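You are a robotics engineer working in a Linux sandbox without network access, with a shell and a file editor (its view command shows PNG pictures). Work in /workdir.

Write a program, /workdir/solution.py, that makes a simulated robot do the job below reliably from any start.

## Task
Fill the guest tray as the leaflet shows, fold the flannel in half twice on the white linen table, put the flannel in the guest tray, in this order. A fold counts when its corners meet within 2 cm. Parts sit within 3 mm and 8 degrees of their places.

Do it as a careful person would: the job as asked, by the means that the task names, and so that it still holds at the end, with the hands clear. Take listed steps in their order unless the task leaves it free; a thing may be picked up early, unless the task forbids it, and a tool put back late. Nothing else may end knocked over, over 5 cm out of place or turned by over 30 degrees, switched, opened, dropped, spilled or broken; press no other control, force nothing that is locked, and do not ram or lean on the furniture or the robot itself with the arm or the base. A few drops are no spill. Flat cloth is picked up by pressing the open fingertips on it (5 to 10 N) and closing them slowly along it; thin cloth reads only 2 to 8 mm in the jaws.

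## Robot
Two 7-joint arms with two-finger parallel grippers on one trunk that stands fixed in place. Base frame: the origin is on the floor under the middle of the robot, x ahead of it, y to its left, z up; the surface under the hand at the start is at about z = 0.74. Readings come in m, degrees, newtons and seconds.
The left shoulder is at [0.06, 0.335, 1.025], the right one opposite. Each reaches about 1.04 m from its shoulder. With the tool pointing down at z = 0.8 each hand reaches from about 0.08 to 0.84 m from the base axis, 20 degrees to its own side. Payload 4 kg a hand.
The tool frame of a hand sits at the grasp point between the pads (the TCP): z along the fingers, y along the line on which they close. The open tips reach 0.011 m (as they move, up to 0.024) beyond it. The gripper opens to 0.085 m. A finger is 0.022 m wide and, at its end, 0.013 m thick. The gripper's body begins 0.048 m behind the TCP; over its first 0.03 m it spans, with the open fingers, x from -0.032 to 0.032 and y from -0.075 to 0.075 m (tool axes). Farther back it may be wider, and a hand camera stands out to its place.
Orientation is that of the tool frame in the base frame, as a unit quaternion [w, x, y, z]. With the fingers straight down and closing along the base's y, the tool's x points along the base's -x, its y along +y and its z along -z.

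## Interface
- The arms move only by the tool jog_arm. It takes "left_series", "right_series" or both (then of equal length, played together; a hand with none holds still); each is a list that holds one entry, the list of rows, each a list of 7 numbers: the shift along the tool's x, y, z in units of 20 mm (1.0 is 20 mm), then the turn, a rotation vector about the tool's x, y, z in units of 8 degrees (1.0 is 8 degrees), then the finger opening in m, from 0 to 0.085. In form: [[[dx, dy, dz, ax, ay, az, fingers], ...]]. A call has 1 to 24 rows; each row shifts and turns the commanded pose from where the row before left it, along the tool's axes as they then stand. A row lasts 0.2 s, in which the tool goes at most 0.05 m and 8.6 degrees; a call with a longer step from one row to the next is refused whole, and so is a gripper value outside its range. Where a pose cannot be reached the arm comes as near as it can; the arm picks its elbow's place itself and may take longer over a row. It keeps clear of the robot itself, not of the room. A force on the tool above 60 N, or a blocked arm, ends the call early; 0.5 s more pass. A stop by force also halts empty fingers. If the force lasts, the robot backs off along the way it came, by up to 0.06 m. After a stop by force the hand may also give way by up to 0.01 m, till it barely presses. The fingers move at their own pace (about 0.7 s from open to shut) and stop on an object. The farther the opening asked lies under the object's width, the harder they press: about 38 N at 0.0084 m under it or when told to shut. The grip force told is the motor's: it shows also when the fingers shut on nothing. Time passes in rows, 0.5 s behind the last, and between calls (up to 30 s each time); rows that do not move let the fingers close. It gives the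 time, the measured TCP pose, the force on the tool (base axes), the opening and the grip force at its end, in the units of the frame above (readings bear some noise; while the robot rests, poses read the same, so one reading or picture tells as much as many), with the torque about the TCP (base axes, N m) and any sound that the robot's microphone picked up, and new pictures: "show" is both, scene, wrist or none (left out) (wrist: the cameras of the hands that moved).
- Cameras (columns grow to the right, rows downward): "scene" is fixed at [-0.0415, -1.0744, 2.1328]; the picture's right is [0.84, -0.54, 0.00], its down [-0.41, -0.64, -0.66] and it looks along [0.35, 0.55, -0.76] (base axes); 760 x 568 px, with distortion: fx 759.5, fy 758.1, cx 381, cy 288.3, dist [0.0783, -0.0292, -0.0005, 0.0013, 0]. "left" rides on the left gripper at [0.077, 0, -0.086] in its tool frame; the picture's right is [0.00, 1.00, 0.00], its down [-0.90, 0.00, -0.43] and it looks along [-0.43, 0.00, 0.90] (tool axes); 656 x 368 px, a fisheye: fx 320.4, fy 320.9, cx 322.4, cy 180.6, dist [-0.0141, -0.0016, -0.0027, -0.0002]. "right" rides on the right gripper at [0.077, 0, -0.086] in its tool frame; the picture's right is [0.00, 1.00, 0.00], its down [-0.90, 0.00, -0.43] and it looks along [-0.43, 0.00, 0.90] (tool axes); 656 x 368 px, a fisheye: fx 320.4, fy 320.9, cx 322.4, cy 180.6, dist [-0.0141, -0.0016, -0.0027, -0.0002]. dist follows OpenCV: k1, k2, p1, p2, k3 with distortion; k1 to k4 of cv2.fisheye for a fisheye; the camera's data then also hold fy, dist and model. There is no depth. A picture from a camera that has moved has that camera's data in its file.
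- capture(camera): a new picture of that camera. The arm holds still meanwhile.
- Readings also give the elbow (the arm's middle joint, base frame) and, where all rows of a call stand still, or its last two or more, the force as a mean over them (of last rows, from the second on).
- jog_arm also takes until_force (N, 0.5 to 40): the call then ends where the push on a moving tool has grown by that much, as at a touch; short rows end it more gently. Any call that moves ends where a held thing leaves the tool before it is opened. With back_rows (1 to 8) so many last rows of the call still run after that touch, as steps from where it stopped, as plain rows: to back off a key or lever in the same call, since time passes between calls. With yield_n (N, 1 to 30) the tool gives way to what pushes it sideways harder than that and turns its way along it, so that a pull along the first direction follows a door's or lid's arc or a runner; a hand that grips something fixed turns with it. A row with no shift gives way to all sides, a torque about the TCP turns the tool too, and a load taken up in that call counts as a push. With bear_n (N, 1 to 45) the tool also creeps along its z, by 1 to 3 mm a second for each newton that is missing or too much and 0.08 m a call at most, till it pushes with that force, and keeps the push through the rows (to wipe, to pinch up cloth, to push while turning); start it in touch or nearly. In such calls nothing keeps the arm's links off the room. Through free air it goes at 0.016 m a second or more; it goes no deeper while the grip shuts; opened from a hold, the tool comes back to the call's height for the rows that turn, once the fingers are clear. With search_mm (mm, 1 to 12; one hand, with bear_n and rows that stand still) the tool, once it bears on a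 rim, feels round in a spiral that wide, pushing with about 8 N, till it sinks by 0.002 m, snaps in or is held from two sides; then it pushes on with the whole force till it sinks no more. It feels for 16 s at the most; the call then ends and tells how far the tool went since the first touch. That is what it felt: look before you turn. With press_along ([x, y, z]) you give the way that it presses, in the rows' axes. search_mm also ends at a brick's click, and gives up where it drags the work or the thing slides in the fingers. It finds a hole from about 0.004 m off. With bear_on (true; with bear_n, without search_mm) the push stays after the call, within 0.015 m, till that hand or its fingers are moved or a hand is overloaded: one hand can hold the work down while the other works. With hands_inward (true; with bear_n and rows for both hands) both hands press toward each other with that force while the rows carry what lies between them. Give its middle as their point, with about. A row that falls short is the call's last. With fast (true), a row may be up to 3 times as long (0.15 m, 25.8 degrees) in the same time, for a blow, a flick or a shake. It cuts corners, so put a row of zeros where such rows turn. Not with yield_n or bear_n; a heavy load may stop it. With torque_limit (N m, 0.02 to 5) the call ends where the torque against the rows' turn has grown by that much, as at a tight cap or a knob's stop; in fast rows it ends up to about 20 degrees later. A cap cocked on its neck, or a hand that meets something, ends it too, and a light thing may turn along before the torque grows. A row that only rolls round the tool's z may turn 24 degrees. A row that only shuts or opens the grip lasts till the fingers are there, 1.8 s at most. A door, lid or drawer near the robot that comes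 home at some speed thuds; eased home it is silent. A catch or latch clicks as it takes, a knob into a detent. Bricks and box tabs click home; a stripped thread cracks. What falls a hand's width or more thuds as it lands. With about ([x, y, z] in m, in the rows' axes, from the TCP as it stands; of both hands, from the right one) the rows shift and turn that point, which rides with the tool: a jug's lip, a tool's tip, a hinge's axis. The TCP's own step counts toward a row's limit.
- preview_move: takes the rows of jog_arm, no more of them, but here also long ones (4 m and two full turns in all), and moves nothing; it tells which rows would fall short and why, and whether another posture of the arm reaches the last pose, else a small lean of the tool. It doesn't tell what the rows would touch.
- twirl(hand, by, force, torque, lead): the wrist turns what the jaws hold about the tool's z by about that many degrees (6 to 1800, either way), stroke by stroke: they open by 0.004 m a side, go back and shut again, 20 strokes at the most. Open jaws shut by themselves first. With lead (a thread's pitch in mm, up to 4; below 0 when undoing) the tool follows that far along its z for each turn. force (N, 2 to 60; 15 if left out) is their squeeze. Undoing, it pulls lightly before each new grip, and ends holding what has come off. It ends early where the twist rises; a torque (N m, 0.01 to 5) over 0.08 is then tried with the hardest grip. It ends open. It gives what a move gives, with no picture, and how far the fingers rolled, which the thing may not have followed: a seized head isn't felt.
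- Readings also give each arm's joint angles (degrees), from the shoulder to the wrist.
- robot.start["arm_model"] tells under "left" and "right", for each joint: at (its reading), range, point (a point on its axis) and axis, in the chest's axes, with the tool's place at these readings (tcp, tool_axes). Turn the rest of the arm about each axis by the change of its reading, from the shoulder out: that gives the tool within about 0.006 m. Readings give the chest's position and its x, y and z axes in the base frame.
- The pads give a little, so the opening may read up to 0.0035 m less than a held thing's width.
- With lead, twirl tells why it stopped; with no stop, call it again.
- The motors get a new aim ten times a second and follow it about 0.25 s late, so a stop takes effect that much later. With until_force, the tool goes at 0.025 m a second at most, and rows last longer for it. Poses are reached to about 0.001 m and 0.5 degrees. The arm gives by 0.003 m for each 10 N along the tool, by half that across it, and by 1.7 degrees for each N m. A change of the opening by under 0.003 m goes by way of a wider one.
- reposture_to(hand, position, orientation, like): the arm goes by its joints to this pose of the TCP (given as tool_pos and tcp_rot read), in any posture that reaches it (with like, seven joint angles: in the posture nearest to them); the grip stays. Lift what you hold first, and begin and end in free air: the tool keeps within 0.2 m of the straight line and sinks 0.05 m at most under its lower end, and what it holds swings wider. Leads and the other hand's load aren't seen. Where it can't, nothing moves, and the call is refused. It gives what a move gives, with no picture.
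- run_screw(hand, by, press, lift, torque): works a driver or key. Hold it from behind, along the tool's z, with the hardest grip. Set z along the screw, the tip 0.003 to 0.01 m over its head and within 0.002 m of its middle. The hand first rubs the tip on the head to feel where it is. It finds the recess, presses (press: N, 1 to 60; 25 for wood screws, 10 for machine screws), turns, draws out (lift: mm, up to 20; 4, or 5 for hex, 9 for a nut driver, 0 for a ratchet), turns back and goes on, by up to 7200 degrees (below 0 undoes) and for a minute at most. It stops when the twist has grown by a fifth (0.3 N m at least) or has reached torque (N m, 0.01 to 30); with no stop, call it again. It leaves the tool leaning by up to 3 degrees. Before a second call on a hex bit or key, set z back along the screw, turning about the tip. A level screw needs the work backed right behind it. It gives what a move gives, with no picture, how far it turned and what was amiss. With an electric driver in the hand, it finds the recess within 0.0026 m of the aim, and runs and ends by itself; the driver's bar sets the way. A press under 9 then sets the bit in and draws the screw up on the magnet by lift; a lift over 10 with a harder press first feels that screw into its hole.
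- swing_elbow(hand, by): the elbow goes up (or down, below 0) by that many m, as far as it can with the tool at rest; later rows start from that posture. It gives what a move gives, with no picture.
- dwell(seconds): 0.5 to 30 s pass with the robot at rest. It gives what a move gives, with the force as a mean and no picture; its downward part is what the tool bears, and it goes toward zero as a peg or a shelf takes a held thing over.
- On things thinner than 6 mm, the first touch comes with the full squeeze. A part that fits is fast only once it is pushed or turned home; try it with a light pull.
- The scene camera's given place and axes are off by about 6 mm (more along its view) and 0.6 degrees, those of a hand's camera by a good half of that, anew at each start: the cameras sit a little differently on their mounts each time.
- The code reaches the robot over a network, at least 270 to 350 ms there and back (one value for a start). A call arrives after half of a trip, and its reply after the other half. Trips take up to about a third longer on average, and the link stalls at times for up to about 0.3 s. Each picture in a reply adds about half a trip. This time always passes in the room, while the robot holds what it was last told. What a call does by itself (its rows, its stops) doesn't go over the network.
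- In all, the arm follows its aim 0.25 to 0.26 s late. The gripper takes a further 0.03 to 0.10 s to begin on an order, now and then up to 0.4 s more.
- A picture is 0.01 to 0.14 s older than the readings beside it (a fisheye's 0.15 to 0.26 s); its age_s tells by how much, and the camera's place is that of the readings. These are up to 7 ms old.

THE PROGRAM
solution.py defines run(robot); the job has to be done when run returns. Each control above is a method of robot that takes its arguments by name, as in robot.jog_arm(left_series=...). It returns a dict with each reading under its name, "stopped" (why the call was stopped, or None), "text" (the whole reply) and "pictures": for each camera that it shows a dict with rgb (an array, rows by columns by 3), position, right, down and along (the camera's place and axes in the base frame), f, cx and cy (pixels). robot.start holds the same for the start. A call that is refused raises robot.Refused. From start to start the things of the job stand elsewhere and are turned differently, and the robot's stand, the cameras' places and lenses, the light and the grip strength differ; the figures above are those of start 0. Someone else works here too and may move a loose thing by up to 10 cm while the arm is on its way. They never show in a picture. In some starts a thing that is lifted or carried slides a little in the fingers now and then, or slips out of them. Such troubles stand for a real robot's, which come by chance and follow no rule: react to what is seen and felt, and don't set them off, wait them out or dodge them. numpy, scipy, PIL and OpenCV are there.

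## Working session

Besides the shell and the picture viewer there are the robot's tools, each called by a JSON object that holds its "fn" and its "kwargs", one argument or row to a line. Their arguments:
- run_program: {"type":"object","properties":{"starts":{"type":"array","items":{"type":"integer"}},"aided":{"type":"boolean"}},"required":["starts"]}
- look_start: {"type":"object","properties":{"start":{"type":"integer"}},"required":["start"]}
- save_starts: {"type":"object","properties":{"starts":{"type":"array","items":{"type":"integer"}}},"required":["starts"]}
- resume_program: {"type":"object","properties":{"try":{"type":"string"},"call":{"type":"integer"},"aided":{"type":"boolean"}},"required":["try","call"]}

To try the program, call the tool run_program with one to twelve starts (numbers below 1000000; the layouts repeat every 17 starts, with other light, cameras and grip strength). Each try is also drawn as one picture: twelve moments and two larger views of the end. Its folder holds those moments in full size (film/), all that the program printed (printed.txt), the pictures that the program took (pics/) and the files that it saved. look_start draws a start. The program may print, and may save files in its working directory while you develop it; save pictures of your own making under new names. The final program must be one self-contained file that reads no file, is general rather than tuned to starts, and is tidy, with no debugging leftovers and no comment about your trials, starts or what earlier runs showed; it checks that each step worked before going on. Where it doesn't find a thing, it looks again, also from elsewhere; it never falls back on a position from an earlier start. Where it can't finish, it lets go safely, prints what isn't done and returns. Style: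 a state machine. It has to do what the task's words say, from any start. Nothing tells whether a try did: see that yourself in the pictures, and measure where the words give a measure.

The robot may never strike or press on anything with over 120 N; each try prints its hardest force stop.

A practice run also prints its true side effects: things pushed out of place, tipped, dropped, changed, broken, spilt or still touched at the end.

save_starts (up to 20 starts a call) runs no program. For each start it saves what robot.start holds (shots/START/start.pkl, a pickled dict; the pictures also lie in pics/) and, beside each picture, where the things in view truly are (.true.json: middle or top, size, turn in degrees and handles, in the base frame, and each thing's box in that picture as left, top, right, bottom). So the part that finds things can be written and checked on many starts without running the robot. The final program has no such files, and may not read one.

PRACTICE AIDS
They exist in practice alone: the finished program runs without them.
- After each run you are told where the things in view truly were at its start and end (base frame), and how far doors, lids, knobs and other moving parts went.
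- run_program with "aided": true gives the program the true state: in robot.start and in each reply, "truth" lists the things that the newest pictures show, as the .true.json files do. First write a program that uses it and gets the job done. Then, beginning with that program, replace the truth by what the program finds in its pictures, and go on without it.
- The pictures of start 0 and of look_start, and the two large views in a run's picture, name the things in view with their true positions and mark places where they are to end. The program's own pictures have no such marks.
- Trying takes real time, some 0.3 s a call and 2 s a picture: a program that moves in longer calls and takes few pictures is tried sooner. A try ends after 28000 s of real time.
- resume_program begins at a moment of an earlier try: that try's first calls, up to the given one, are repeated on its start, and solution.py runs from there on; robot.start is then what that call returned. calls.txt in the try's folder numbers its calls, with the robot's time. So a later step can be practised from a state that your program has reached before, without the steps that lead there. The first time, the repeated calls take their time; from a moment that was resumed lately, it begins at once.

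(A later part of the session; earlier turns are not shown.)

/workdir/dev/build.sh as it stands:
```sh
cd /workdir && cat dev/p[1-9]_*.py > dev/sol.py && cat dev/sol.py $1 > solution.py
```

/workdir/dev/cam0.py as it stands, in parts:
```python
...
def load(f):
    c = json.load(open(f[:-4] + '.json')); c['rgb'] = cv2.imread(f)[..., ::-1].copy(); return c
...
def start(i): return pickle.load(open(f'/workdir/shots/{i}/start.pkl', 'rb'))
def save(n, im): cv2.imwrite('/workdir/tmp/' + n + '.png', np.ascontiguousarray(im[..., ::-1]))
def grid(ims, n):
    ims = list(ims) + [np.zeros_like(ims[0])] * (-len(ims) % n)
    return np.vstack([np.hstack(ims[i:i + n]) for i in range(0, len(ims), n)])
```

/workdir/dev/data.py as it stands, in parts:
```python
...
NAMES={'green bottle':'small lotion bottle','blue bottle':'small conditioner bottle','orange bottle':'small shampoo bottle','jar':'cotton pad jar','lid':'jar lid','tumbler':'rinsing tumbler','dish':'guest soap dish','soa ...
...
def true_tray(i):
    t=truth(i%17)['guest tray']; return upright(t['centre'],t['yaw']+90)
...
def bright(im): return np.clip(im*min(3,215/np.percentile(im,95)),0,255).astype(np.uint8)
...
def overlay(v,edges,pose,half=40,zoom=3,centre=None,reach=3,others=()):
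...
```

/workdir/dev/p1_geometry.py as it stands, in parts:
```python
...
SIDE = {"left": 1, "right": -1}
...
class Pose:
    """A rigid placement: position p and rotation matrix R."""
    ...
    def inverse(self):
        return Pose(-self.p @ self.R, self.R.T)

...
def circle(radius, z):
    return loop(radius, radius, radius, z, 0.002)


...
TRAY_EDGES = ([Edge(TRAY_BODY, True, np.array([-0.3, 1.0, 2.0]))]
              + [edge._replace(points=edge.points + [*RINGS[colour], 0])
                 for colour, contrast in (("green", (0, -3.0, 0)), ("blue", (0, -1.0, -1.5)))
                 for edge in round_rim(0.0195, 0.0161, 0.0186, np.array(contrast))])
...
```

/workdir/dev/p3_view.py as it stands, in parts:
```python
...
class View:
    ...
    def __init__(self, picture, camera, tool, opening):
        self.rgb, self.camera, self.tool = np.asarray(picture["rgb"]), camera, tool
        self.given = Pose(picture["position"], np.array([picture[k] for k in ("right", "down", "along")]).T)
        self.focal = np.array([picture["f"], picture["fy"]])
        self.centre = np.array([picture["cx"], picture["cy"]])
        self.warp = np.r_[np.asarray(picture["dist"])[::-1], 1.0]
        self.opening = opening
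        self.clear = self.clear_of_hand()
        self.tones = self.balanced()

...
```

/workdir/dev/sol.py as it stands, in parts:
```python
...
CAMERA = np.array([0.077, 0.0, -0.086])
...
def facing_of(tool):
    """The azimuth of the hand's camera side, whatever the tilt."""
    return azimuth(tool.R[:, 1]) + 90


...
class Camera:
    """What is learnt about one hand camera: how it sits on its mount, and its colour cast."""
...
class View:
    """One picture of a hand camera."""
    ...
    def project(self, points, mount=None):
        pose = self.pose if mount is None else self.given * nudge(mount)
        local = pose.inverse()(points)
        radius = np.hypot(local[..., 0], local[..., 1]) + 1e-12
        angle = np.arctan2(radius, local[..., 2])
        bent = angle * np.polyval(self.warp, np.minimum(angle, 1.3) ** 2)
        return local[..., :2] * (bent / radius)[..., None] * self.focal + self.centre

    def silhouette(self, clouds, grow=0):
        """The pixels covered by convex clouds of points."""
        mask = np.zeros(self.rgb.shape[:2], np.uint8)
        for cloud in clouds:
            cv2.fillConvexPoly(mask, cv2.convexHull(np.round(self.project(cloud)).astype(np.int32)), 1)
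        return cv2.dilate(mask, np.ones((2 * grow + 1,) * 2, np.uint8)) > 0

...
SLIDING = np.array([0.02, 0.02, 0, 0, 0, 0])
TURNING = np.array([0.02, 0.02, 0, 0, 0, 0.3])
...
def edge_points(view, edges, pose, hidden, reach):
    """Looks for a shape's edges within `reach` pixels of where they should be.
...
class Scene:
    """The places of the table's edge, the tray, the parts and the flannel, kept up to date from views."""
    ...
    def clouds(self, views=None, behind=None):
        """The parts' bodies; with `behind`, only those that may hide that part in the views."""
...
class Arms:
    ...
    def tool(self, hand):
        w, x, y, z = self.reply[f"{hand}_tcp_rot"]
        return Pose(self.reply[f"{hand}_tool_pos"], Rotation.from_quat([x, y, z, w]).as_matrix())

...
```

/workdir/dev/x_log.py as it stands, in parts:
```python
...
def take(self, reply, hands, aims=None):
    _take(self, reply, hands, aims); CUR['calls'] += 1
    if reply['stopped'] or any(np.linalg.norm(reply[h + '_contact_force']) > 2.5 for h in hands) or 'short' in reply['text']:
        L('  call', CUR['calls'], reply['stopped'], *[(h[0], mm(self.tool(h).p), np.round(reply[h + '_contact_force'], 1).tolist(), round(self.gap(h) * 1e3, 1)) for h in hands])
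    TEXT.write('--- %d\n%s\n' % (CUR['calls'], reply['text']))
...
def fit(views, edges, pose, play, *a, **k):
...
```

```bash
cd /workdir; grep -v "^ *[0-9.]* view" runs/023_start2/log.txt | cut -c1-200 | sed -n '1,110p'; echo; grep -A8 "PLACE" runs/023_start0/log.txt | cut -c1-200 | head -12;  grep -A8 "PLACE" runs/023_start14/log.txt | cut -c1-200 | head -8
```

```text
   0.0 SURVEY call 0
   8.2   fit find_tray tray [0, 1, 2, 3] share 0.32 n 783 d [-0.8 1.8 0.0] [0.0 0.0 1.1]
   8.2   fit find_tray tray [0, 1, 2, 3] share 0.42 n 676 d [-1.6 1.6 0.0] [0.0 0.0 1.2]
  49.8   fit survey tray [0, 1, 2, 3, 4, 5, 6, 7, 8, 9, 10] share 0.96 n 3170 d [0.2 -2.0 0.4] [0.0 0.0 0.0]
  49.8 CHOOSE call 12
  49.8   plan blue bottle right price 0.0 tilt 0 w 0.028 (0, 0) facing 20>25 from [462.4 -315.3 740.0] to [453.0 -27.5 746.4]
  49.8 PICK call 12
  63.3   fit check_part blue bottle [11] share 0.87 n 78 d [0.7 0.3 0.0] [0.0 0.0 0.0]
  72.3   fit seen_in_hand blue bottle [12] share 0.92 n 92 d [2.2 -1.6 -3.2] [-0.8 -2.0 -0.1]
  74.0 PLACE call 17
  77.3   fit check_tray tray [13] share 1.00 n 350 d [0.7 0.2 0.0] [0.0 0.0 0.1]
  77.3   fit seen_in_hand blue bottle [13] share 0.88 n 95 d [2.5 -1.6 -3.4] [-0.8 -2.1 -0.0]
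  83.9   call 20 stopped in row 12 (right hand): the force on the tool changed by as much as was asked; the commanded pose now lies on the row's line, as far along as the tool got ('r', '[452.8 -26.7 
 102.4   call 21 None ('r', '[453.2 -23.7 797.9]', [-3.4, 1.8, 7.2], 27.8)
 110.0   fit check_part blue bottle [14] share 0.74 n 81 d [-1.9 4.6 0.0] [0.0 0.0 0.0]
 110.0 CHOOSE call 25
 110.0   plan green bottle right price 0.4 tilt 15 w 0.028 (0, 0) facing 0>-5 from [771.4 -247.0 740.0] to [414.5 10.2 746.4]
 110.0 PICK call 25
 115.0   fit check_part green bottle [15] share 0.87 n 67 d [1.2 -0.5 0.0] [0.0 0.0 0.0]
 124.6   fit seen_in_hand green bottle [16] share 0.96 n 84 d [2.1 -1.8 -3.6] [-0.1 -1.2 -0.1]
 126.5 PLACE call 30
 130.4   fit check_tray tray [17] share 0.98 n 248 d [-2.1 4.1 0.0] [0.0 0.0 -0.1]
 130.4   fit seen_in_hand green bottle [17] share 0.89 n 85 d [2.4 -1.6 -3.8] [-0.0 -1.2 -0.1]
 137.0   call 33 stopped in row 12 (right hand): the force on the tool changed by as much as was asked; the commanded pose now lies on the row's line, as far along as the tool got ('r', '[407.2 14.4 8
 155.3   call 34 None ('r', '[401.4 4.4 799.6]', [7.4, -0.3, 9.3], 27.5)
 163.4   fit check_part green bottle [18] share 0.42 n 71 d [-1.2 -5.2 0.0] [0.0 0.0 0.0]
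 163.4 CHOOSE call 38
 163.4   plan orange bottle right price 0.2 tilt 0 w 0.028 (0, 0) facing 30>35 from [713.6 -201.5 740.0] to [406.6 -53.9 746.4]
 163.4 PICK call 38
 168.7   fit check_part orange bottle [19] share 0.94 n 78 d [0.8 0.4 0.0] [0.0 0.0 0.0]
 177.5   fit seen_in_hand orange bottle [20] share 0.95 n 98 d [3.7 -1.8 -3.9] [0.1 -1.6 -0.0]
 179.2 PLACE call 43
 182.5   fit check_tray tray [21] share 0.90 n 194 d [-4.9 -4.9 0.0] [0.0 0.0 1.1]
 182.5   fit seen_in_hand orange bottle [21] share 0.94 n 97 d [3.7 -1.5 -4.2] [0.1 -1.9 -0.0]
 189.5   call 46 stopped in row 12 (right hand): the force on the tool changed by as much as was asked; the commanded pose now lies on the row's line, as far along as the tool got ('r', '[402.1 -62.8 
 196.4   fit check_part orange bottle [22] share 0.78 n 81 d [-0.3 1.1 0.0] [0.0 0.0 -0.0]
 196.4 CHOOSE call 50
 196.4   plan jar right price 0.9 tilt 15 w 0.048 (0, 0) facing 40>36 from [438.0 -386.4 740.0] to [429.0 68.1 746.4]
 196.4 PICK call 50
 200.6   fit check_part jar [23] share 0.98 n 129 d [0.7 0.4 0.0] [0.0 0.0 0.0]
 209.9   fit seen_in_hand jar [24] share 0.59 n 168 d [-1.1 -1.1 0.3] [0.2 -0.1 -0.0]
 211.6 PLACE call 55
 215.4   fit check_tray tray [25] share 1.00 n 173 d [-0.3 -0.7 0.0] [0.0 0.0 -0.1]
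 215.4   fit seen_in_hand jar [25] share 0.45 n 167 d [-0.0 -1.4 -1.2] [0.2 -2.2 -0.0]
 222.0   call 58 stopped in row 12 (right hand): the force on the tool changed by as much as was asked; the commanded pose now lies on the row's line, as far along as the tool got ('r', '[426.9 67.4 8
 225.4   call 59 stopped in row 5 (right hand): it sank and bears again, or is held from two sides; the commanded pose is now the measured one ('r', '[426.6 66.7 795.2]', [0.0, -0.8, 0.0], 47.8)
 232.1   fit check_part jar [26] share 0.97 n 135 d [-1.4 1.4 0.0] [0.0 0.0 0.0]
 232.1 CHOOSE call 63
 232.1   plan lid right price 0.0 tilt 0 w 0.017 (0, 0) facing 20>36 from [642.6 -322.6 740.0] to [428.9 67.7 785.4]
 232.1 PICK call 63
 237.1   fit check_part lid [27] share 0.75 n 97 d [0.6 0.9 0.0] [0.0 0.0 0.0]
 246.4   fit seen_in_hand lid [28] share 0.75 n 72 d [-1.0 -0.9 -0.6] [0.7 7.7 -0.0]
 248.0 PLACE call 68
 251.9   fit check_tray tray [29] share 0.99 n 153 d [0.5 0.4 0.0] [0.0 0.0 0.1]
 251.9   fit seen_in_hand lid [29] share 0.65 n 81 d [2.9 -0.5 -3.0] [0.3 5.0 -0.0]
 257.0   call 71 stopped in row 8 (right hand): the force on the tool changed by as much as was asked; the commanded pose now lies on the row's line, as far along as the tool got ('r', '[431.1 67.2 83
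 270.2   call 72 stopped in row 5 (right hand): it sank and bears again, or is held from two sides; the commanded pose is now the measured one ('r', '[426.4 66.8 825.0]', [0.1, 0.1, -1.1], 17.5)
 277.6   fit check_part lid [30] share 0.64 n 118 d [-0.4 2.8 0.0] [0.0 0.0 -0.0]
 277.6 CHOOSE call 76
 277.6   plan tumbler right price 0.0 tilt 0 w 0.056 (0, 0) facing 30>26 from [475.9 -191.7 740.0] to [512.9 54.1 746.4]
 277.6 PICK call 76
 282.6   fit check_part tumbler [31] share 0.97 n 103 d [1.2 -0.5 0.0] [0.0 0.0 0.0]
 291.4   call 80 None ('r', '[479.4 -194.2 805.1]', [-0.5, 0.0, 2.7], 56.2)
 291.4   fit seen_in_hand tumbler [32] share 0.96 n 100 d [-0.7 -1.5 -1.5] [0.7 0.7 0.0]
 293.1 PLACE call 81
 296.3   fit check_tray tray [33] share 1.00 n 175 d [-0.4 0.0 -0.0] [0.0 0.0 -0.1]
 296.3   fit seen_in_hand tumbler [33] share 0.98 n 100 d [-0.2 -1.3 -1.6] [0.6 0.7 0.0]
 303.3   call 84 stopped in row 12 (right hand): the force on the tool changed by as much as was asked; the commanded pose now lies on the row's line, as far along as the tool got ('r', '[512.7 54.5 8
 310.5   fit check_part tumbler [34] share 0.94 n 108 d [-1.6 1.6 0.0] [0.0 0.0 0.0]
 310.5 CHOOSE call 88
 310.5   plan dish right price 1.9 tilt 15 w 0.056 (-0.024, 0) facing 42>86 from [612.6 -216.2 740.0] to [506.4 -38.5 746.4]
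 310.5 PICK call 88
 315.1   fit check_part dish [35] share 0.77 n 232 d [0.9 0.1 0.0] [0.0 0.0 0.1]
 324.4   fit seen_in_hand dish [36] share 0.59 n 374 d [1.5 -0.8 -2.6] [1.2 -3.0 0.1]
 326.2 PLACE call 93
 328.9   fit check_tray tray [37] share 0.99 n 182 d [-0.2 -0.0 -0.0] [0.0 0.0 -0.1]
 328.9   fit seen_in_hand dish [37] share 0.61 n 361 d [5.1 -0.8 -6.8] [0.2 -7.5 0.2]
 335.7   call 96 stopped in row 12 (right hand): the force on the tool changed by as much as was asked; the commanded pose now lies on the row's line, as far along as the tool got ('r', '[503.1 -65.4 
 342.6   fit check_part dish [38] share 0.78 n 238 d [-2.1 0.5 0.0] [-0.0 -0.0 -0.5]
 342.6 CHOOSE call 100
 342.6   plan soap right price 1.7 tilt 25 w 0.036 (-0.012, 0) facing 41>86 from [560.3 -341.4 740.0] to [506.2 -38.4 758.4]
 342.6 PICK call 100
 346.8   fit check_part soap [39] share 0.99 n 76 d [0.8 0.7 0.0] [0.0 0.0 -1.0]
 356.1   fit seen_in_hand soap [40] share 1.00 n 96 d [2.4 -1.2 3.4] [0.5 -2.2 0.2]
 357.7 PLACE call 105
 361.2   fit check_tray tray [41] share 0.94 n 235 d [-0.2 -0.2 0.0] [0.0 0.0 -0.0]
 361.2   fit seen_in_hand soap [41] share 0.98 n 98 d [2.9 -0.6 3.6] [0.3 -1.5 0.2]
 374.0   fit check_part soap [42] share 1.00 n 78 d [-2.4 1.0 0.0] [0.0 0.0 -0.6]
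 374.0 CHOOSE call 112

  72.9 PLACE call 17
  77.3 view 13 right call 18
  77.3   fit check_tray tray [13] share 0.98 n 56 d [-0.6 0.1 0.0] [0.0 0.0 -0.1]
  77.3 SETBACK the tray is not where it was
  77.3 SEARCH call 18
  80.7 view 14 right call 19
  80.7   fit check_part green bottle [14] share 0.91 n 11 d [-1.1 -1.4 0.0] [0.0 0.0 0.0]
  80.7   fit check_part blue bottle [14] share 0.00 n 0 d [0.0 0.0 0.0] [0.0 0.0 0.0]
  80.7   fit check_part jar [14] share 0.90 n 20 d [0.0 -0.5 0.0] [0.0 0.0 0.0]
  71.1 PLACE call 17
  74.3 view 13 right call 18
  74.3   fit check_tray tray [13] share 0.96 n 51 d [-0.5 0.3 0.0] [0.0 0.0 -0.1]
  74.3 SETBACK the tray is not where it was
  74.3 SEARCH call 18
  77.9 view 14 right call 19
  77.9   fit check_part green bottle [14] share 0.00 n 0 d [0.0 0.0 0.0] [0.0 0.0 0.0]
  77.9   fit check_part blue bottle [14] share 0.87 n 39 d [-0.5 -0.1 0.0] [0.0 0.0 0.0]
```

```bash
cd /workdir; cat >> dev/data.py <<'EOF'
class Rec:
    def __init__(s,run,start):
        s.dir=sorted(glob.glob(f'/workdir/runs/{run}*_start{start}'))[-1]; d=pickle.load(open(s.dir+'/rec.pkl','rb')); s.d=d; s.v=d['views']; s.edge=d['edge']
        s.cams={h:Camera() for h in SIDE}
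        for h in SIDE: s.cams[h].mount,s.cams[h].white=d['cams'][h]
    def view(s,n):
        r=s.v[n]; pic=dict(r['pic']); pic['rgb']=cv2.imdecode(pic['rgb'],1)
        return View(pic,s.cams[r['hand']],Pose(r['p'],r['R']),r['gap'])
    def scene(s,n):
        r=s.v[n]; S=Scene(); S.edge=s.edge; S.tray=r['tray'] and Pose(*r['tray'])
        for k,p in r['poses'].items(): S.parts[k].pose=p and Pose(*p)
        return S
def draw(v,sets,reach=3,text=''):
    im=bright(v.rgb).copy()
    for edges,pose,others in sets:
        f=edge_points(v,edges,pose,v.silhouette(others,3),reach)
        if f:
            for q,a,ok in zip(v.project(pose(f[0])),f[2],f[3]):
                cv2.circle(im,tuple(np.round(q).astype(int).tolist()),1,(0,255,0) if ok and np.linalg.norm(a-q)<1.3 else (255,0,0),-1)
    cv2.putText(im,text,(3,14),0,.5,(255,0,255),1); return im
EOF
cat > tmp/t8.py <<'EOF'
import sys; sys.path.insert(0,'dev')
from data import *
ims=[]
for st in (0,14,2,4):
    R=Rec('023',st)
    for n,r in enumerate(R.v):
        if r['tag'].startswith('place') and r['poses'][r['part']] is None and len(ims)<12:
            v=R.view(n); S=R.scene(n); p=S.parts[r['part']]; h=v.tool*Pose(*r['hold'])
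            ims.append(draw(v,[(TRAY_EDGES,S.tray,S.clouds()+[h(b) for b in p.bodies]),(p.edges,h,[])],text=f'{st} {n} {p.name}'))
save('a',grid(ims,3))
EOF
python tmp/t8.py
```

```text
(no output)
```

View /workdir/tmp/a.png

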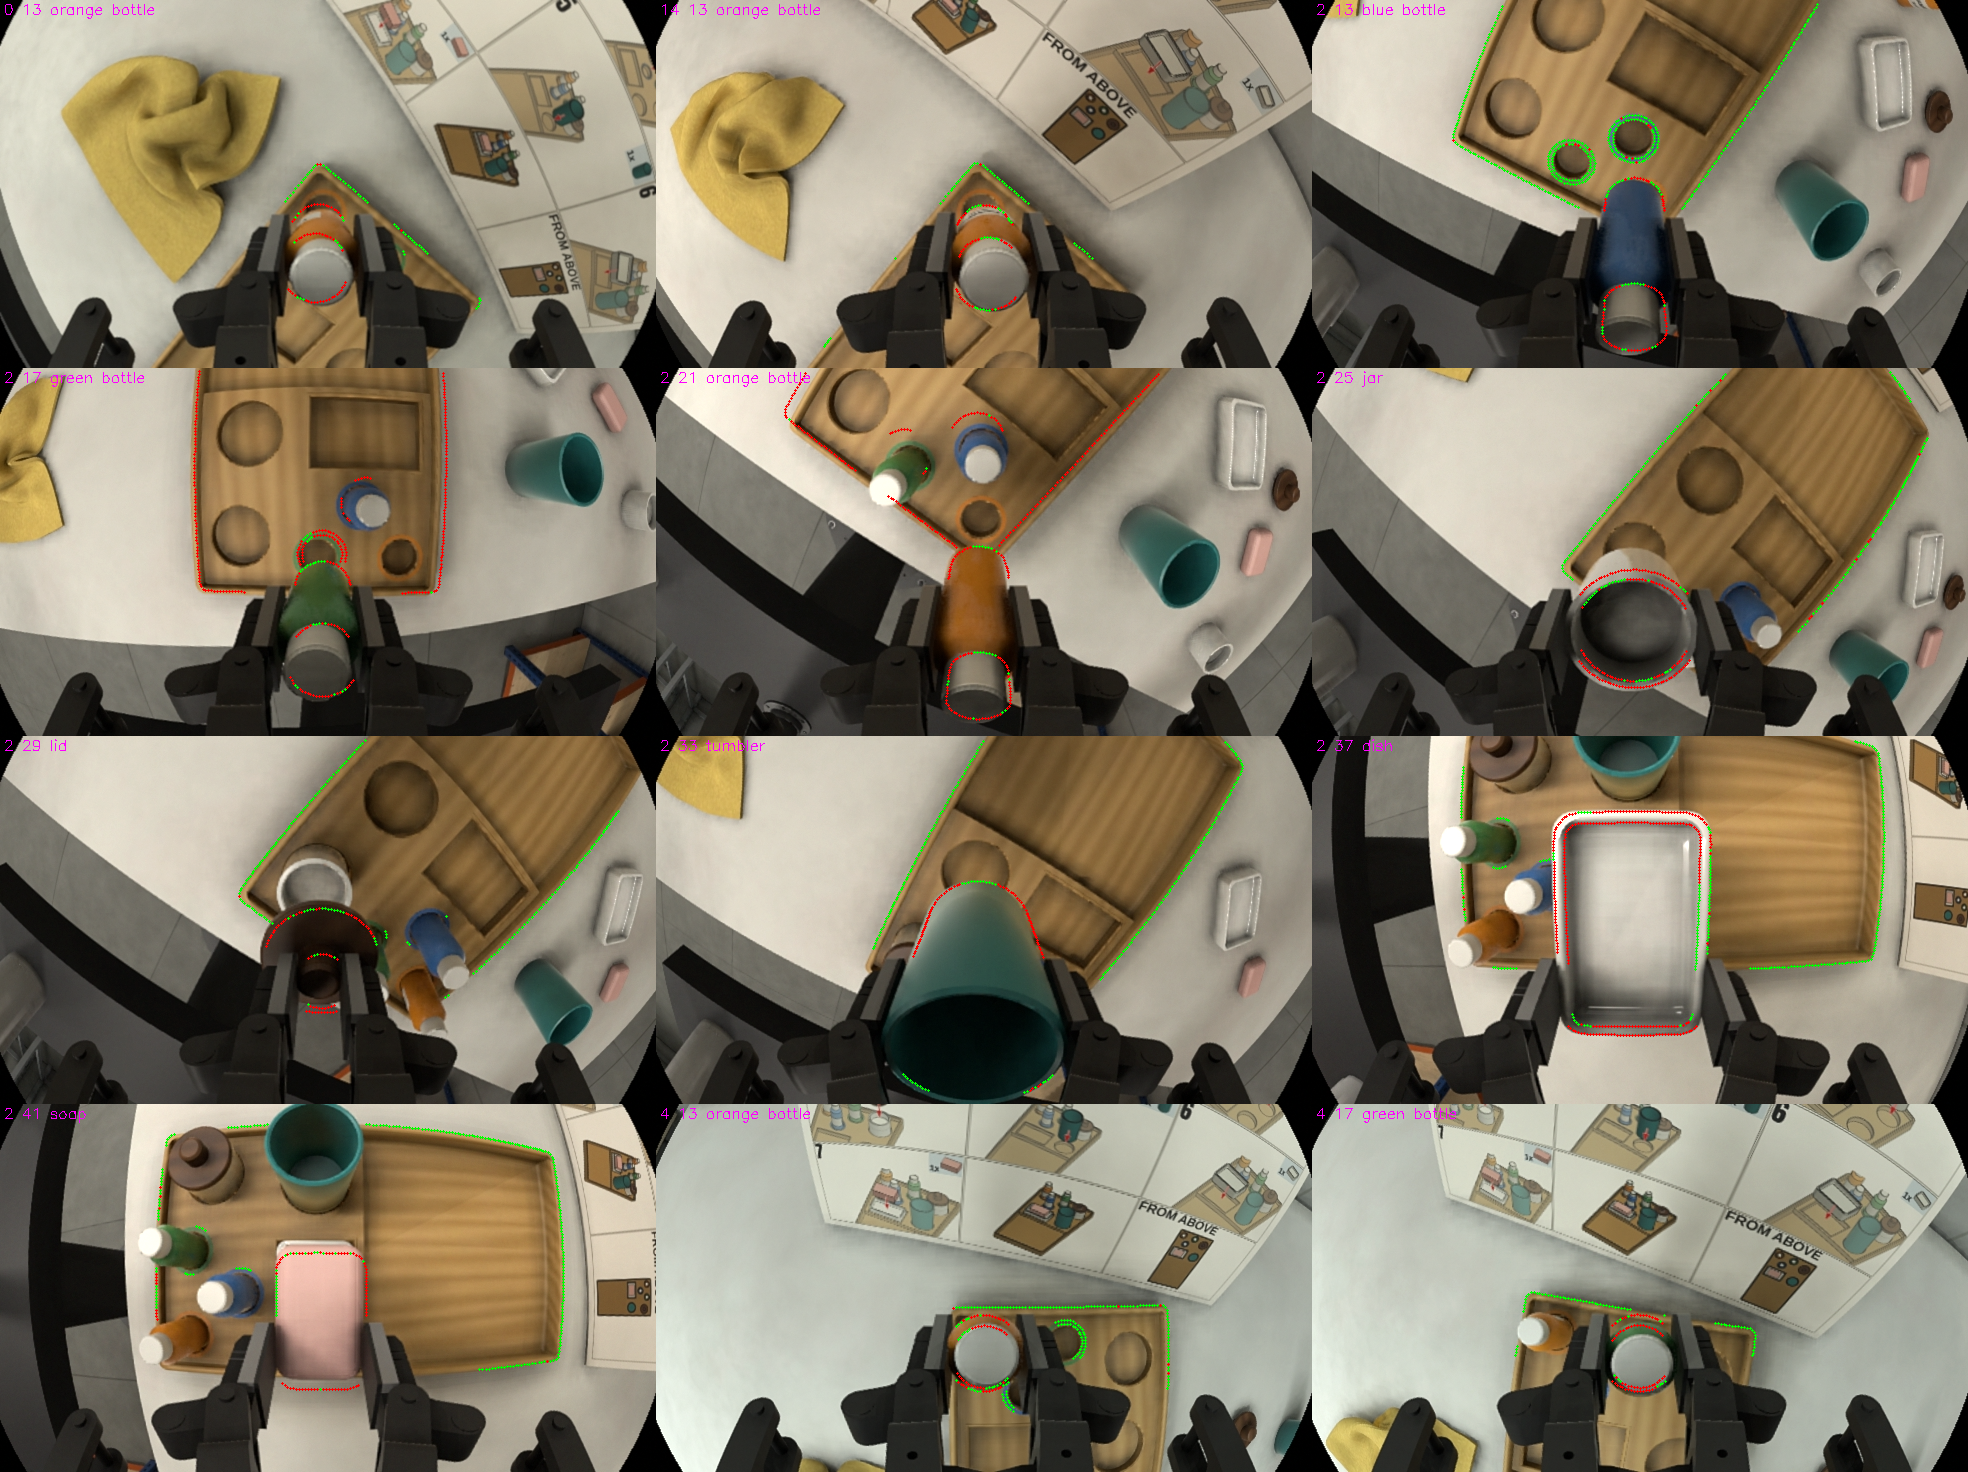

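```bash
cd /workdir; sed -i "s/L('  call', CUR\['calls'\], reply\['stopped'\],/L('  call', CUR['calls'], (reply['stopped'] or '').split('hand): ')[-1][:28],/" dev/x_log.py; for s in 2 4; do grep -E "call [0-9]+ (stop|None)|seen_in|plan" runs/023_start$s/log.txt | sed -E 's/stopped in row ([0-9]+) \((right|left) hand\): (.{20})[^(]*/r\1 \3 /; s/fit seen_in_hand//; s/facing.*to/to/' | cut -c1-130; echo; done | tail -n +28; grep seen_in runs/023_start{0,14}/log.txt;  grep -E "call [0-9]+ (stop|None)" runs/023_start2/log.txt | sed -E 's/stopped in row ([0-9]+) \((right|left) hand\): (.{20})[^(]*/r\1 \3 /' | head -8; grep -A12 -- "--- 21$" runs/023_start2/texts.txt | cut -c1-300 | head -8
```

```text
 296.3    tumbler [33] share 0.98 n 100 d [-0.2 -1.3 -1.6] [0.6 0.7 0.0]
 303.3   call 84 r12 the force on the too ('r', '[512.7 54.5 811.0]', [0.5, -0.2, -0.2], 56.2)
 310.5   plan dish right price 1.9 tilt 15 w 0.056 (-0.024, 0) to [506.4 -38.5 746.4]
 324.4    dish [36] share 0.59 n 374 d [1.5 -0.8 -2.6] [1.2 -3.0 0.1]
 328.9    dish [37] share 0.61 n 361 d [5.1 -0.8 -6.8] [0.2 -7.5 0.2]
 335.7   call 96 r12 the force on the too ('r', '[503.1 -65.4 782.3]', [0.5, -0.3, 0.6], 56.1)
 342.6   plan soap right price 1.7 tilt 25 w 0.036 (-0.012, 0) to [506.2 -38.4 758.4]
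 356.1    soap [40] share 1.00 n 96 d [2.4 -1.2 3.4] [0.5 -2.2 0.2]
 361.2    soap [41] share 0.98 n 98 d [2.9 -0.6 3.6] [0.3 -1.5 0.2]

  62.8   plan orange bottle right price 1.2 tilt 35 w 0.028 (0, 0) to [848.8 -16.0 746.3]
  85.7    orange bottle [12] share 1.00 n 80 d [1.7 0.5 -1.5] [-0.1 -0.1 0.0]
  93.0    orange bottle [13] share 0.83 n 82 d [1.9 0.5 -1.5] [0.1 -0.1 0.2]
 107.0   plan green bottle right price 0.8 tilt 35 w 0.028 (0, 0) to [862.4 -83.7 746.3]
 121.9    green bottle [16] share 0.85 n 65 d [0.6 -0.4 -5.3] [-0.2 -0.7 -0.2]
 129.1    green bottle [17] share 0.58 n 79 d [3.7 0.5 -6.3] [-0.3 -3.8 -0.1]
 135.7   call 35 r12 the force on the too ('r', '[855.9 -84.8 811.8]', [1.4, 0.9, 0.1], 27.7)
 147.7   call 36 None ('r', '[854.1 -94.8 805.2]', [4.7, 1.5, 6.4], 27.7)
 155.1   plan blue bottle right price 0.5 tilt 25 w 0.028 (0, 0) to [814.3 -58.9 746.3]
 169.6    blue bottle [20] share 0.92 n 64 d [-1.7 0.2 -2.6] [0.2 -0.2 0.1]
 175.2    blue bottle [21] share 0.81 n 72 d [-1.7 1.1 0.2] [-1.1 6.2 -0.3]
 181.8   call 48 r12 the force on the too ('r', '[806.1 -67.7 814.8]', [0.0, 0.4, -0.5], 27.5)
 185.3   call 49 r5 it sank and bears ag ('r', '[807.3 -67.0 802.7]', [0.9, 0.1, 0.3], 27.5)
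 192.3   plan jar right price 1.8 tilt 25 w 0.048 (0, 0) to [854.2 -158.2 746.3]
 206.5    jar [24] share 0.58 n 163 d [6.2 0.8 -7.3] [-0.1 -4.9 0.0]
 209.3   call 59 r1 the held thing left  ('r', '[552.7 -361.2 903.9]', [0.1, 0.8, -0.4], 39.2)
 215.6   plan jar right price 1.8 tilt 25 w 0.048 (0, 0) to [854.2 -158.2 746.3]
 230.0    jar [28] share 0.57 n 161 d [2.2 0.2 -1.2] [-0.0 -3.7 0.0]
 235.9    jar [29] share 0.65 n 159 d [-2.0 0.7 0.5] [-0.0 3.1 0.1]
 243.1   call 69 r12 the force on the too ('r', '[847.5 -160.7 812.4]', [0.1, -0.5, -1.1], 47.2)
 261.5   call 70 None ('r', '[845.5 -154.1 800.1]', [0.1, 4.7, 7.2], 47.2)
 269.9   plan lid right price 0.5 tilt 25 w 0.017 (0, 0) to [852.2 -158.5 785.3]
 282.6    lid [32] share 0.90 n 71 d [1.3 0.1 -0.4] [-0.2 0.9 -0.1]
 286.9    lid [33] share 0.83 n 70 d [2.6 0.3 2.0] [-0.3 -3.3 -0.1]
 299.3   plan tumbler right price 0.3 tilt 15 w 0.056 (0, 0) to [762.3 -160.0 746.3]
 312.7    tumbler [36] share 0.96 n 78 d [1.6 0.2 -1.0] [-0.1 -0.5 -0.0]
 318.4    tumbler [37] share 0.97 n 80 d [1.8 0.1 -0.9] [-0.2 -0.4 -0.0]
 325.6   call 94 r12 the force on the too ('r', '[760.0 -159.5 814.1]', [0.0, 0.0, 0.8], 55.4)
 333.0   plan dish right price 0.2 tilt 0 w 0.056 (0, 0) to [625.9 -132.1 746.3]
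 350.1    dish [40] share 0.67 n 286 d [0.0 1.7 -1.8] [0.1 -0.4 -0.1]
 354.8    dish [41] share 0.64 n 285 d [-0.2 1.7 -1.7] [0.2 -0.3 0.2]
 362.1   call 106 r12 the force on the too ('r', '[628.3 -129.3 780.4]', [-0.6, 0.4, 1.2], 56.1)
 368.9   plan dish left price 1.8 tilt 35 w 0.004 (0, -0.026) to [745.6 -68.2 746.3]
 389.6    dish [44] share 0.73 n 233 d [2.2 -1.7 2.5] [0.9 -3.1 -0.5]
 393.7    dish [45] share 0.86 n 232 d [1.8 -1.7 2.0] [0.8 -2.6 -0.2]
 400.5   call 119 r12 the force on the too ('l', '[718.1 -62.9 789.6]', [-1.0, -0.6, 0.1], 4.1)
 409.4   plan soap right price 0.3 tilt 0 w 0.036 (0, 0) to [626.3 -131.8 746.3]
 428.5    soap [48] share 1.00 n 76 d [0.4 0.3 1.4] [-0.1 1.1 0.1]
 434.3    soap [49] share 1.00 n 77 d [-1.3 2.0 1.0] [-0.7 1.2 0.3]
 447.6   plan soap left price 1.4 tilt 35 w 0.036 (0.012, 0) to [745.6 -68.5 758.3]
 467.2    soap [52] share 0.98 n 95 d [3.4 -1.8 3.1] [0.9 -0.7 0.4]
 471.3    soap [53] share 0.45 n 87 d [3.8 -1.4 -4.2] [1.1 -4.2 -0.4]

runs/023_start0/log.txt:  71.2   fit seen_in_hand orange bottle [12] share 0.84 n 67 d [0.1 1.5 -3.2] [-0.2 -1.0 0.1]
runs/023_start14/log.txt:  69.4   fit seen_in_hand orange bottle [12] share 0.90 n 69 d [1.1 -0.4 -3.2] [-0.3 -4.1 -0.2]
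  83.9   call 20 r12 the force on the too ('r', '[452.8 -26.7 809.6]', [-0.3, -0.9, 1.5], 28.0)
 102.4   call 21 None ('r', '[453.2 -23.7 797.9]', [-3.4, 1.8, 7.2], 27.8)
 137.0   call 33 r12 the force on the too ('r', '[407.2 14.4 810.3]', [1.5, 0.2, 1.1], 27.5)
 155.3   call 34 None ('r', '[401.4 4.4 799.6]', [7.4, -0.3, 9.3], 27.5)
 189.5   call 46 r12 the force on the too ('r', '[402.1 -62.8 798.2]', [0.3, -1.3, -0.1], 27.9)
 222.0   call 58 r12 the force on the too ('r', '[426.9 67.4 805.0]', [0.7, -0.6, -0.6], 47.8)
 225.4   call 59 r5 it sank and bears ag ('r', '[426.6 66.7 795.2]', [0.0, -0.8, 0.0], 47.8)
 257.0   call 71 r8 the force on the too ('r', '[431.1 67.2 834.1]', [-0.5, 0.4, 1.6], 17.5)
--- 21
t: 102.4
left_tool_pos: [0.4227, 0.5, 1.021]
left_tcp_rot: [0.0, 1.0, -0.002, -0.003]
left_contact_force: [-0.4, 0.6, -0.1]
left_mean force: [-0.01, 0.02, -0.04]
left_wrist_torque: [0.0, 0.01, -0.02]
left_finger_gap: 0.0853
```

```bash
cd /workdir; cat > tmp/t9.py <<'EOF'
import sys; sys.path.insert(0,'dev')
from data import *
np.set_printoptions(precision=1,suppress=True,linewidth=200)
for st in (2,4,0,14):
    R=Rec('023',st); print('start',st,'tray off',(R.v[12]['tray'][0]-true_tray(st).p)*1e3)
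    for n,r in enumerate(R.v):
        if r['hold'] is not None and (r['tag'].startswith('pick') or r['tag'].startswith('place') and r['poses'][r['part']] is None):
            t=[t for t in r['truth'] if t['name']==NAMES[r['part']]]
            if not t: continue
            p=Scene().parts[r['part']]; tool=Pose(r['p'],r['R']); c=(tool*Pose(*r['hold']))((0,0,p.height/2)); d=(np.array(t[0]['centre'])-c)*1e3
            if r['tag'].startswith('pick'): d0=d
            else: print(n,r['hand'][0],r['part'][:4],'true-believed: pick',d0,'place',d,' in tool',d@tool.R,'tilt',t[0]['tilt'],'facing %.0f'%facing_of(tool))
EOF
python tmp/t9.py
```

```text
start 2 tray off [-0.4  1.6  0.4]
13 r blue true-believed: pick [-1.5 -0.7  0.6] place [-1.2 -0.1  0.4]  in tool [-1.1 -0.4 -0.4] tilt 1 facing 25
17 r gree true-believed: pick [-0.4 -0.3  1.9] place [0.1 0.3 2.2]  in tool [ 0.7 -0.3 -2.1] tilt 1 facing -4
21 r oran true-believed: pick [-0.4  0.1  1.3] place [-0.3 -0.   1.3]  in tool [-0.3 -0.1 -1.3] tilt 0 facing 35
25 r jar true-believed: pick [-1.2 -1.2 -0. ] place [-1.7 -1.3  0.3]  in tool [-2.   0.  -0.8] tilt 1 facing 36
29 r lid true-believed: pick [ 2.6  0.8 -0.8] place [ 2.   1.5 -0.4]  in tool [ 2.5 -0.1  0.4] tilt 0 facing 36
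33 r tumb true-believed: pick [-1.3 -0.6  0.3] place [-1.  -0.7 -0.2]  in tool [-1.2  0.2  0.2] tilt 1 facing 26
37 r dish true-believed: pick [-1.2 -1.4  0.1] place [-0.4 -2.1  0.1]  in tool [-2.  -0.2 -0.6] tilt 1 facing 86
41 r soap true-believed: pick [ 0.8  1.4 -2.9] place [-0.1  2.3 -3.2]  in tool [ 0.8 -0.2  3.9] tilt 0 facing 86
start 4 tray off [ 2.4 -0.1  0.3]
13 r oran true-believed: pick [-1.7 -0.7  0.6] place [-0.7 -0.6  1. ]  in tool [-0.   0.4 -1.3] tilt 1 facing 12
17 r gree true-believed: pick [-4.4  0.8 -1.1] place [-3.8 -1.7 -3.4]  in tool [-5.4  0.2  0.4] tilt 0 facing 22
21 r blue true-believed: pick [-5.  -0.3 -0.4] place [-4.5 -1.2 -0.4]  in tool [-4.4  0.3 -1.6] tilt 0 facing 12
29 r jar true-believed: pick [-0.5 -0.1 -0.6] place [-3.2 -1.4 -3.8]  in tool [-4.8  0.2  2. ] tilt 1 facing 21
33 r lid true-believed: pick [-0.9 -0.1  1.1] place [-0.2 -0.   0.6]  in tool [ 0.  -0.  -0.6] tilt 0 facing 11
37 r tumb true-believed: pick [-0.7  0.3 -0.2] place [-0.5 -0.2 -0.5]  in tool [-0.6  0.2  0.4] tilt 0 facing 1
41 r dish true-believed: pick [-0.4 -1.9  0.1] place [ 0.5 -1.9 -0.3]  in tool [-2.   0.2  0.3] tilt 0 facing 100
45 l dish true-believed: pick [ 0.6 -0.6 -2.8] place [ 0.3 -0.4 -3.6]  in tool [-1.7 -0.2  3.2] tilt 0 facing -79
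49 r soap true-believed: pick [-1.  -0.3 -1.3] place [-0.1 -1.4 -1.3]  in tool [-1.3 -0.3  1.3] tilt 0 facing 100
53 l soap true-believed: pick [ 0.2 -3.1 -0.2] place [ 0.3 -3.1 -0.1]  in tool [2.4 0.3 1.9] tilt 0 facing -80
start 0 tray off [ 2.1 -0.   0.2]
13 r oran true-believed: pick [-1.8 -1.1  0.2] place [-1.5 -1.9 -3.2]  in tool [-3.5 -0.3  1.9] tilt 0 facing 58
start 14 tray off [ 1.5 -0.6 -1.1]
13 r oran true-believed: pick [-0.7  1.1  0.6] place [-1.3 -0.8  0.8]  in tool [-1.  -0.2 -1.3] tilt 0 facing 40
```

```bash
cd /workdir; cat > tmp/t10.py <<'EOF'
import sys; sys.path.insert(0,'dev')
from data import *
np.set_printoptions(precision=2,suppress=True,linewidth=200)
for st in (2,4):
    R=Rec('023',st)
    for n in list(range(12))+[13,25,37]:
        v=R.view(n); m=v.tool.inverse()*v.given
        print(st,n,R.v[n]['hand'][0],'facing %.0f tilt %.0f'%(facing_of(v.tool),180-v.tool.lean),m.p*1e3,Rotation.from_matrix(m.R).as_rotvec()*57.3,'world',(v.given.p-v.tool(CAMERA))*1e3, R.v[n]['pic']['age_s'])
    print({h:c.mount*1e3 for h,c in R.cams.items()})
EOF
python tmp/t10.py
```

```text
2 0 r facing 90 tilt 25 [ 77.83  -0.32 -85.81] [-20.05 -19.98  88.43] world [-0.32  0.83  0.18] 0.218
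2 1 l facing -90 tilt 25 [ 75.24   0.16 -87.13] [-19.93 -19.96  88.34] world [-0.16  2.07  0.28] 0.217
2 2 r facing 90 tilt 21 [ 77.72  -0.39 -86.12] [-19.98 -19.98  88.29] world [-0.39  0.64  0.36] 0.226
2 3 l facing 0 tilt 26 [ 77.22  -1.8  -86.45] [-20.05 -20.04  88.39] world [0.01 1.8  0.5 ] 0.224
2 4 r facing -0 tilt 25 [ 76.62  -1.02 -86.27] [-19.9  -20.05  88.27] world [-0.46  1.02  0.08] 0.225
2 5 l facing 255 tilt 6 [ 75.1    0.35 -87.19] [-19.95 -20.03  88.29] world [0.17 2.04 0.99] 0.219
2 6 l facing -54 tilt 45 [ 75.99  -0.84 -87.59] [-19.93 -19.99  88.34] world [-0.39  1.99  0.4 ] 0.236
2 7 l facing 36 tilt 6 [ 77.8   -1.26 -86.37] [-20.06 -20.02  88.43] world [-0.13  1.47  0.44] 0.232
2 8 r facing 105 tilt 5 [ 77.66  -0.01 -86.23] [-19.93 -19.91  88.35] world [-0.18  0.61  0.29] 0.24
2 9 r facing 55 tilt 46 [ 77.41  -1.2  -85.74] [-19.99 -19.94  88.44] world [-0.71  1.07  0.11] 0.227
2 10 r facing -35 tilt 6 [ 76.3   -0.57 -86.01] [-20.04 -20.    88.42] world [-0.24  0.87 -0.06] 0.217
2 11 r facing 20 tilt 0 [ 76.58  -1.08 -86.07] [-19.96 -19.97  88.42] world [-0.76  0.87  0.08] 0.24
2 13 r facing 25 tilt 0 [ 77.01  -1.07 -86.16] [-20.04 -19.97  88.43] world [-0.45  0.98  0.17] 0.225
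2 25 r facing 36 tilt 15 [ 77.32  -0.99 -86.  ] [-20.03 -20.01  88.36] world [-0.34  0.98  0.09] 0.232
2 37 r facing 86 tilt 15 [ 78.06  -0.34 -86.07] [-19.99 -19.91  88.36] world [-0.28  1.03  0.33] 0.224
{'left': array([ 4.36, -0.53, -1.54, -4.83, -0.03,  3.34]), 'right': array([ 1.06, -1.89,  2.04, -5.52,  1.11, -1.13])}
4 0 r facing 90 tilt 25 [ 76.85   1.15 -86.11] [-20.08 -19.9   88.39] world [ 1.15 -0.18  0.03] 0.231
4 1 l facing -90 tilt 26 [ 77.3   -2.32 -86.57] [-19.99 -20.04  88.43] world [ 2.32 -0.03  0.64] 0.165
4 2 r facing 90 tilt 20 [ 77.03   1.7  -86.11] [-20.   -20.04  88.3 ] world [ 1.69 -0.01  0.12] 0.224
4 3 l facing 0 tilt 26 [ 79.3    0.41 -85.46] [-20.01 -19.97  88.46] world [ 2.31 -0.41  0.51] 0.158
4 4 r facing 0 tilt 25 [ 77.98  -0.29 -85.63] [-19.95 -19.92  88.36] world [1.04 0.29 0.08] 0.213
4 5 l facing -84 tilt 35 [ 77.73  -2.22 -86.45] [-19.86 -19.94  88.35] world [ 2.25 -0.08  0.78] 0.165
4 6 l facing -33 tilt 56 [ 78.49  -1.46 -84.7 ] [-19.95 -19.89  88.34] world [2.4  0.17 0.49] 0.168
4 7 l facing 17 tilt 35 [ 79.12   0.95 -85.34] [-19.96 -19.99  88.37] world [ 2.3  -0.3   0.69] 0.189
4 8 r facing 68 tilt 15 [ 77.74   1.18 -86.1 ] [-20.06 -19.94  88.4 ] world [1.35 0.2  0.29] 0.236
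4 9 r facing 19 tilt 46 [ 78.26   0.38 -85.16] [-19.93 -19.93  88.42] world [1.52 0.12 0.31] 0.217
4 10 r facing -32 tilt 15 [ 78.01  -0.94 -86.01] [-19.83 -19.94  88.3 ] world [1.32 0.29 0.27] 0.217
4 11 r facing 10 tilt 35 [ 78.24  -0.19 -85.31] [-19.99 -19.83  88.45] world [1.36 0.43 0.15] 0.244
4 13 r facing 12 tilt 35 [ 78.34   0.2  -85.45] [-19.95 -19.95  88.33] world [1.42 0.1  0.33] 0.242
4 25 r facing 90 tilt 25 [ 76.93   1.51 -86.23] [-20.03 -19.96  88.37] world [ 1.51 -0.17  0.19] 0.223
4 37 r facing 1 tilt 15 [ 78.53  -0.4  -85.66] [-20.05 -19.95  88.48] world [1.56 0.42 0.07] 0.23
{'left': array([ -0.69,   3.18,  -4.38, -10.69,  10.44,  -5.33]), 'right': array([-1.92,  0.56, -4.93, -7.76, -0.1 ,  0.62])}
```

```bash
cd /workdir
python - <<'EOF'
s=open('/workdir/dev/p3_view.py').read()
s=s.replace('''        self.given = Pose(picture["position"], np.array''','''        # The place that comes with the picture is offset against the tool's reading, which the hand goes by.
        self.given = Pose(tool(CAMERA), np.array''')
open('/workdir/dev/p3_view.py','w').write(s)
EOF
sh dev/build.sh dev/x_log.py; cat > tmp/t11.py <<'EOF'
import sys; sys.path.insert(0,'dev')
from data import *
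np.set_printoptions(precision=1,suppress=True,linewidth=200)
for st in (2,4,0,14):
  for mode in (0,1):
    R=Rec('023',st); out=[]
    for h in SIDE:
        vs=[R.view(n) for n in range(11) if R.v[n]['hand']==h]
        if mode:
            m=Rotation.from_matrix([v.tool.R.T@v.given.R for v in vs]).mean().as_matrix()
            for v in vs: v.given=Pose(v.given.p,v.tool.R@m)
        m=fit(vs,TRAY_EDGES,Pose(*R.v[12]['tray']),TURNING+[0,0,.002,0,0,0],(6,4,3,2,2),calibrate=True)
        r=np.concatenate([(lambda f:np.sum((f[2]-v.project(m.pose(f[0])))*f[1],1)[f[3]])(edge_points(v,TRAY_EDGES[:1],m.pose,np.zeros((368,656),bool),2)) for v in vs])
        out+=[h[0],'%.2f %.3f'%(m.share,np.median(abs(r))),(m.pose.p-true_tray(st).p)*1e3,R.cams[h].mount*1e3]
    print(st,mode,*out)
EOF
python tmp/t11.py; python -c "
import pickle; s=pickle.load(open('/workdir/shots/3/start.pkl','rb')); print(s['left_tcp_rot'],s['left_tool_pos'],s['pictures']['left']['right'])"
```

```text
[0.0, 0.0, 1.0, 0.0] [0.4989, 0.2157, 1.0179] [3.e-04 1.e+00 6.e-04]Traceback (most recent call last):
  File "/workdir/tmp/t11.py", line 13, in <module>
    r=np.concatenate([(lambda f:np.sum((f[2]-v.project(m.pose(f[0])))*f[1],1)[f[3]])(edge_points(v,TRAY_EDGES[:1],m.pose,np.zeros((368,656),bool),2)) for v in vs])
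                      ~~~~~~~~~~~~~~~~~~~~~~~~~~~~~~~~~~~~~~~~~~~~~~~~~~~~~~~~~~~~~~^^^^^^^^^^^^^^^^^^^^^^^^^^^^^^^^^^^^^^^^^^^^^^^^^^^^^^^^^^^^^^^^^
  File "/workdir/tmp/t11.py", line 13, in <lambda>
    r=np.concatenate([(lambda f:np.sum((f[2]-v.project(m.pose(f[0])))*f[1],1)[f[3]])(edge_points(v,TRAY_EDGES[:1],m.pose,np.zeros((368,656),bool),2)) for v in vs])
                                        ~^^^
IndexError: list index out of range
```

```bash
cd /workdir; sed -i 's/f\[1\],1)\[f\[3\]\])(edge/f[1],1)[f[3]] if f else [])(edge/' tmp/t11.py; python tmp/t11.py
```

```text
2 0 l 0.96 0.120 [-0.   0.2 -0.2] [ 3.8  1.5 -1.4 -0.1  0.5  2. ] r 0.97 0.131 [-0.1  0.6 -0.1] [ 1.2 -1.4  2.5 -4.5  0.7 -1. ]
2 1 l 0.99 0.140 [-0.1  0.4 -0.5] [ 3.9  1.2 -1.1 -1.3 -0.1  3.9] r 0.96 0.170 [ 0.1  0.3 -0. ] [ 1.6 -1.3  2.5 -4.1  0.6 -1.9]
4 0 l 0.96 0.126 [ 0.5 -0.1  0.9] [  0.    2.9  -5.8 -10.3   8.5  -4.3] r 0.93 0.152 [ 0.7 -0.2 -0.5] [-1.9  0.1 -4.3 -9.4 -0.7  0.7]
4 1 l 0.93 0.109 [ 0.6  0.4 -0. ] [-0.3  3.4 -5.  -9.2  8.6 -3.2] r 0.92 0.169 [ 0.1  0.1 -0.6] [-2.9  0.2 -4.2 -9.6  1.  -0.7]
0 0 l 0.95 0.139 [ 0.7  0.4 -0.3] [ 1.8 -2.2 -3.7 -6.2  1.8  8.3] r 0.95 0.186 [ 0.6  0.3 -0.5] [ 0.9  1.  -1.   2.7 -3.1  2.9]
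0 1 l 0.95 0.139 [ 0.5  0.4 -0.9] [ 2.  -1.6 -3.2 -4.8  1.4  8.9] r 0.94 0.144 [ 0.4  0.7 -0.6] [ 0.6  1.5 -1.   4.5 -2.4  0.4]
14 0 l 0.90 0.123 [ 0.1 -0.8 -1.5] [-1.1  3.3 -7.8 -2.2  0.9 -2.2] r 0.97 0.213 [-0.  -0.4 -1.1] [-3.7  1.   3.6 -1.9 -0.1 -4.1]
14 1 l 0.92 0.133 [-0.1 -0.5 -2.1] [-1.9  2.1 -7.  -6.   2.7 -5.2] r 0.96 0.174 [-0.1  0.  -1.3] [-4.2  0.9  3.8 -2.1  0.3 -2.7]
```

```bash
cd /workdir; cat >> dev/data.py <<'EOF'
def recal(R):
    for h in SIDE:
        vs=[R.view(n) for n in range(11) if R.v[n]['hand']==h]
        m=fit(vs,TRAY_EDGES,Pose(*R.v[12]['tray']),TURNING+[0,0,.002,0,0,0],(6,4,3,2,2),calibrate=True)
    return R
EOF
cat > tmp/t12.py <<'EOF'
import sys; sys.path.insert(0,'dev')
from data import *
ims=[]
R=recal(Rec('023',2))
for a,b in ((11,12),(15,16),(23,24),(27,28),(31,32),(39,40)):
    S=R.scene(b); p=S.parts[R.v[b]['part']]; va,vb=R.view(a),R.view(b)
    m=fit([va],p.edges,p.pose,TURNING if p.oblong else SLIDING)
    ims+=[overlay(va,p.edges,m.pose,48,4),overlay(vb,p.edges,m.pose,96,2,m.pose((0,0,p.height*.6)))]
save('a',grid(ims,4))
EOF
python tmp/t12.py
```

```text
(no output)
```

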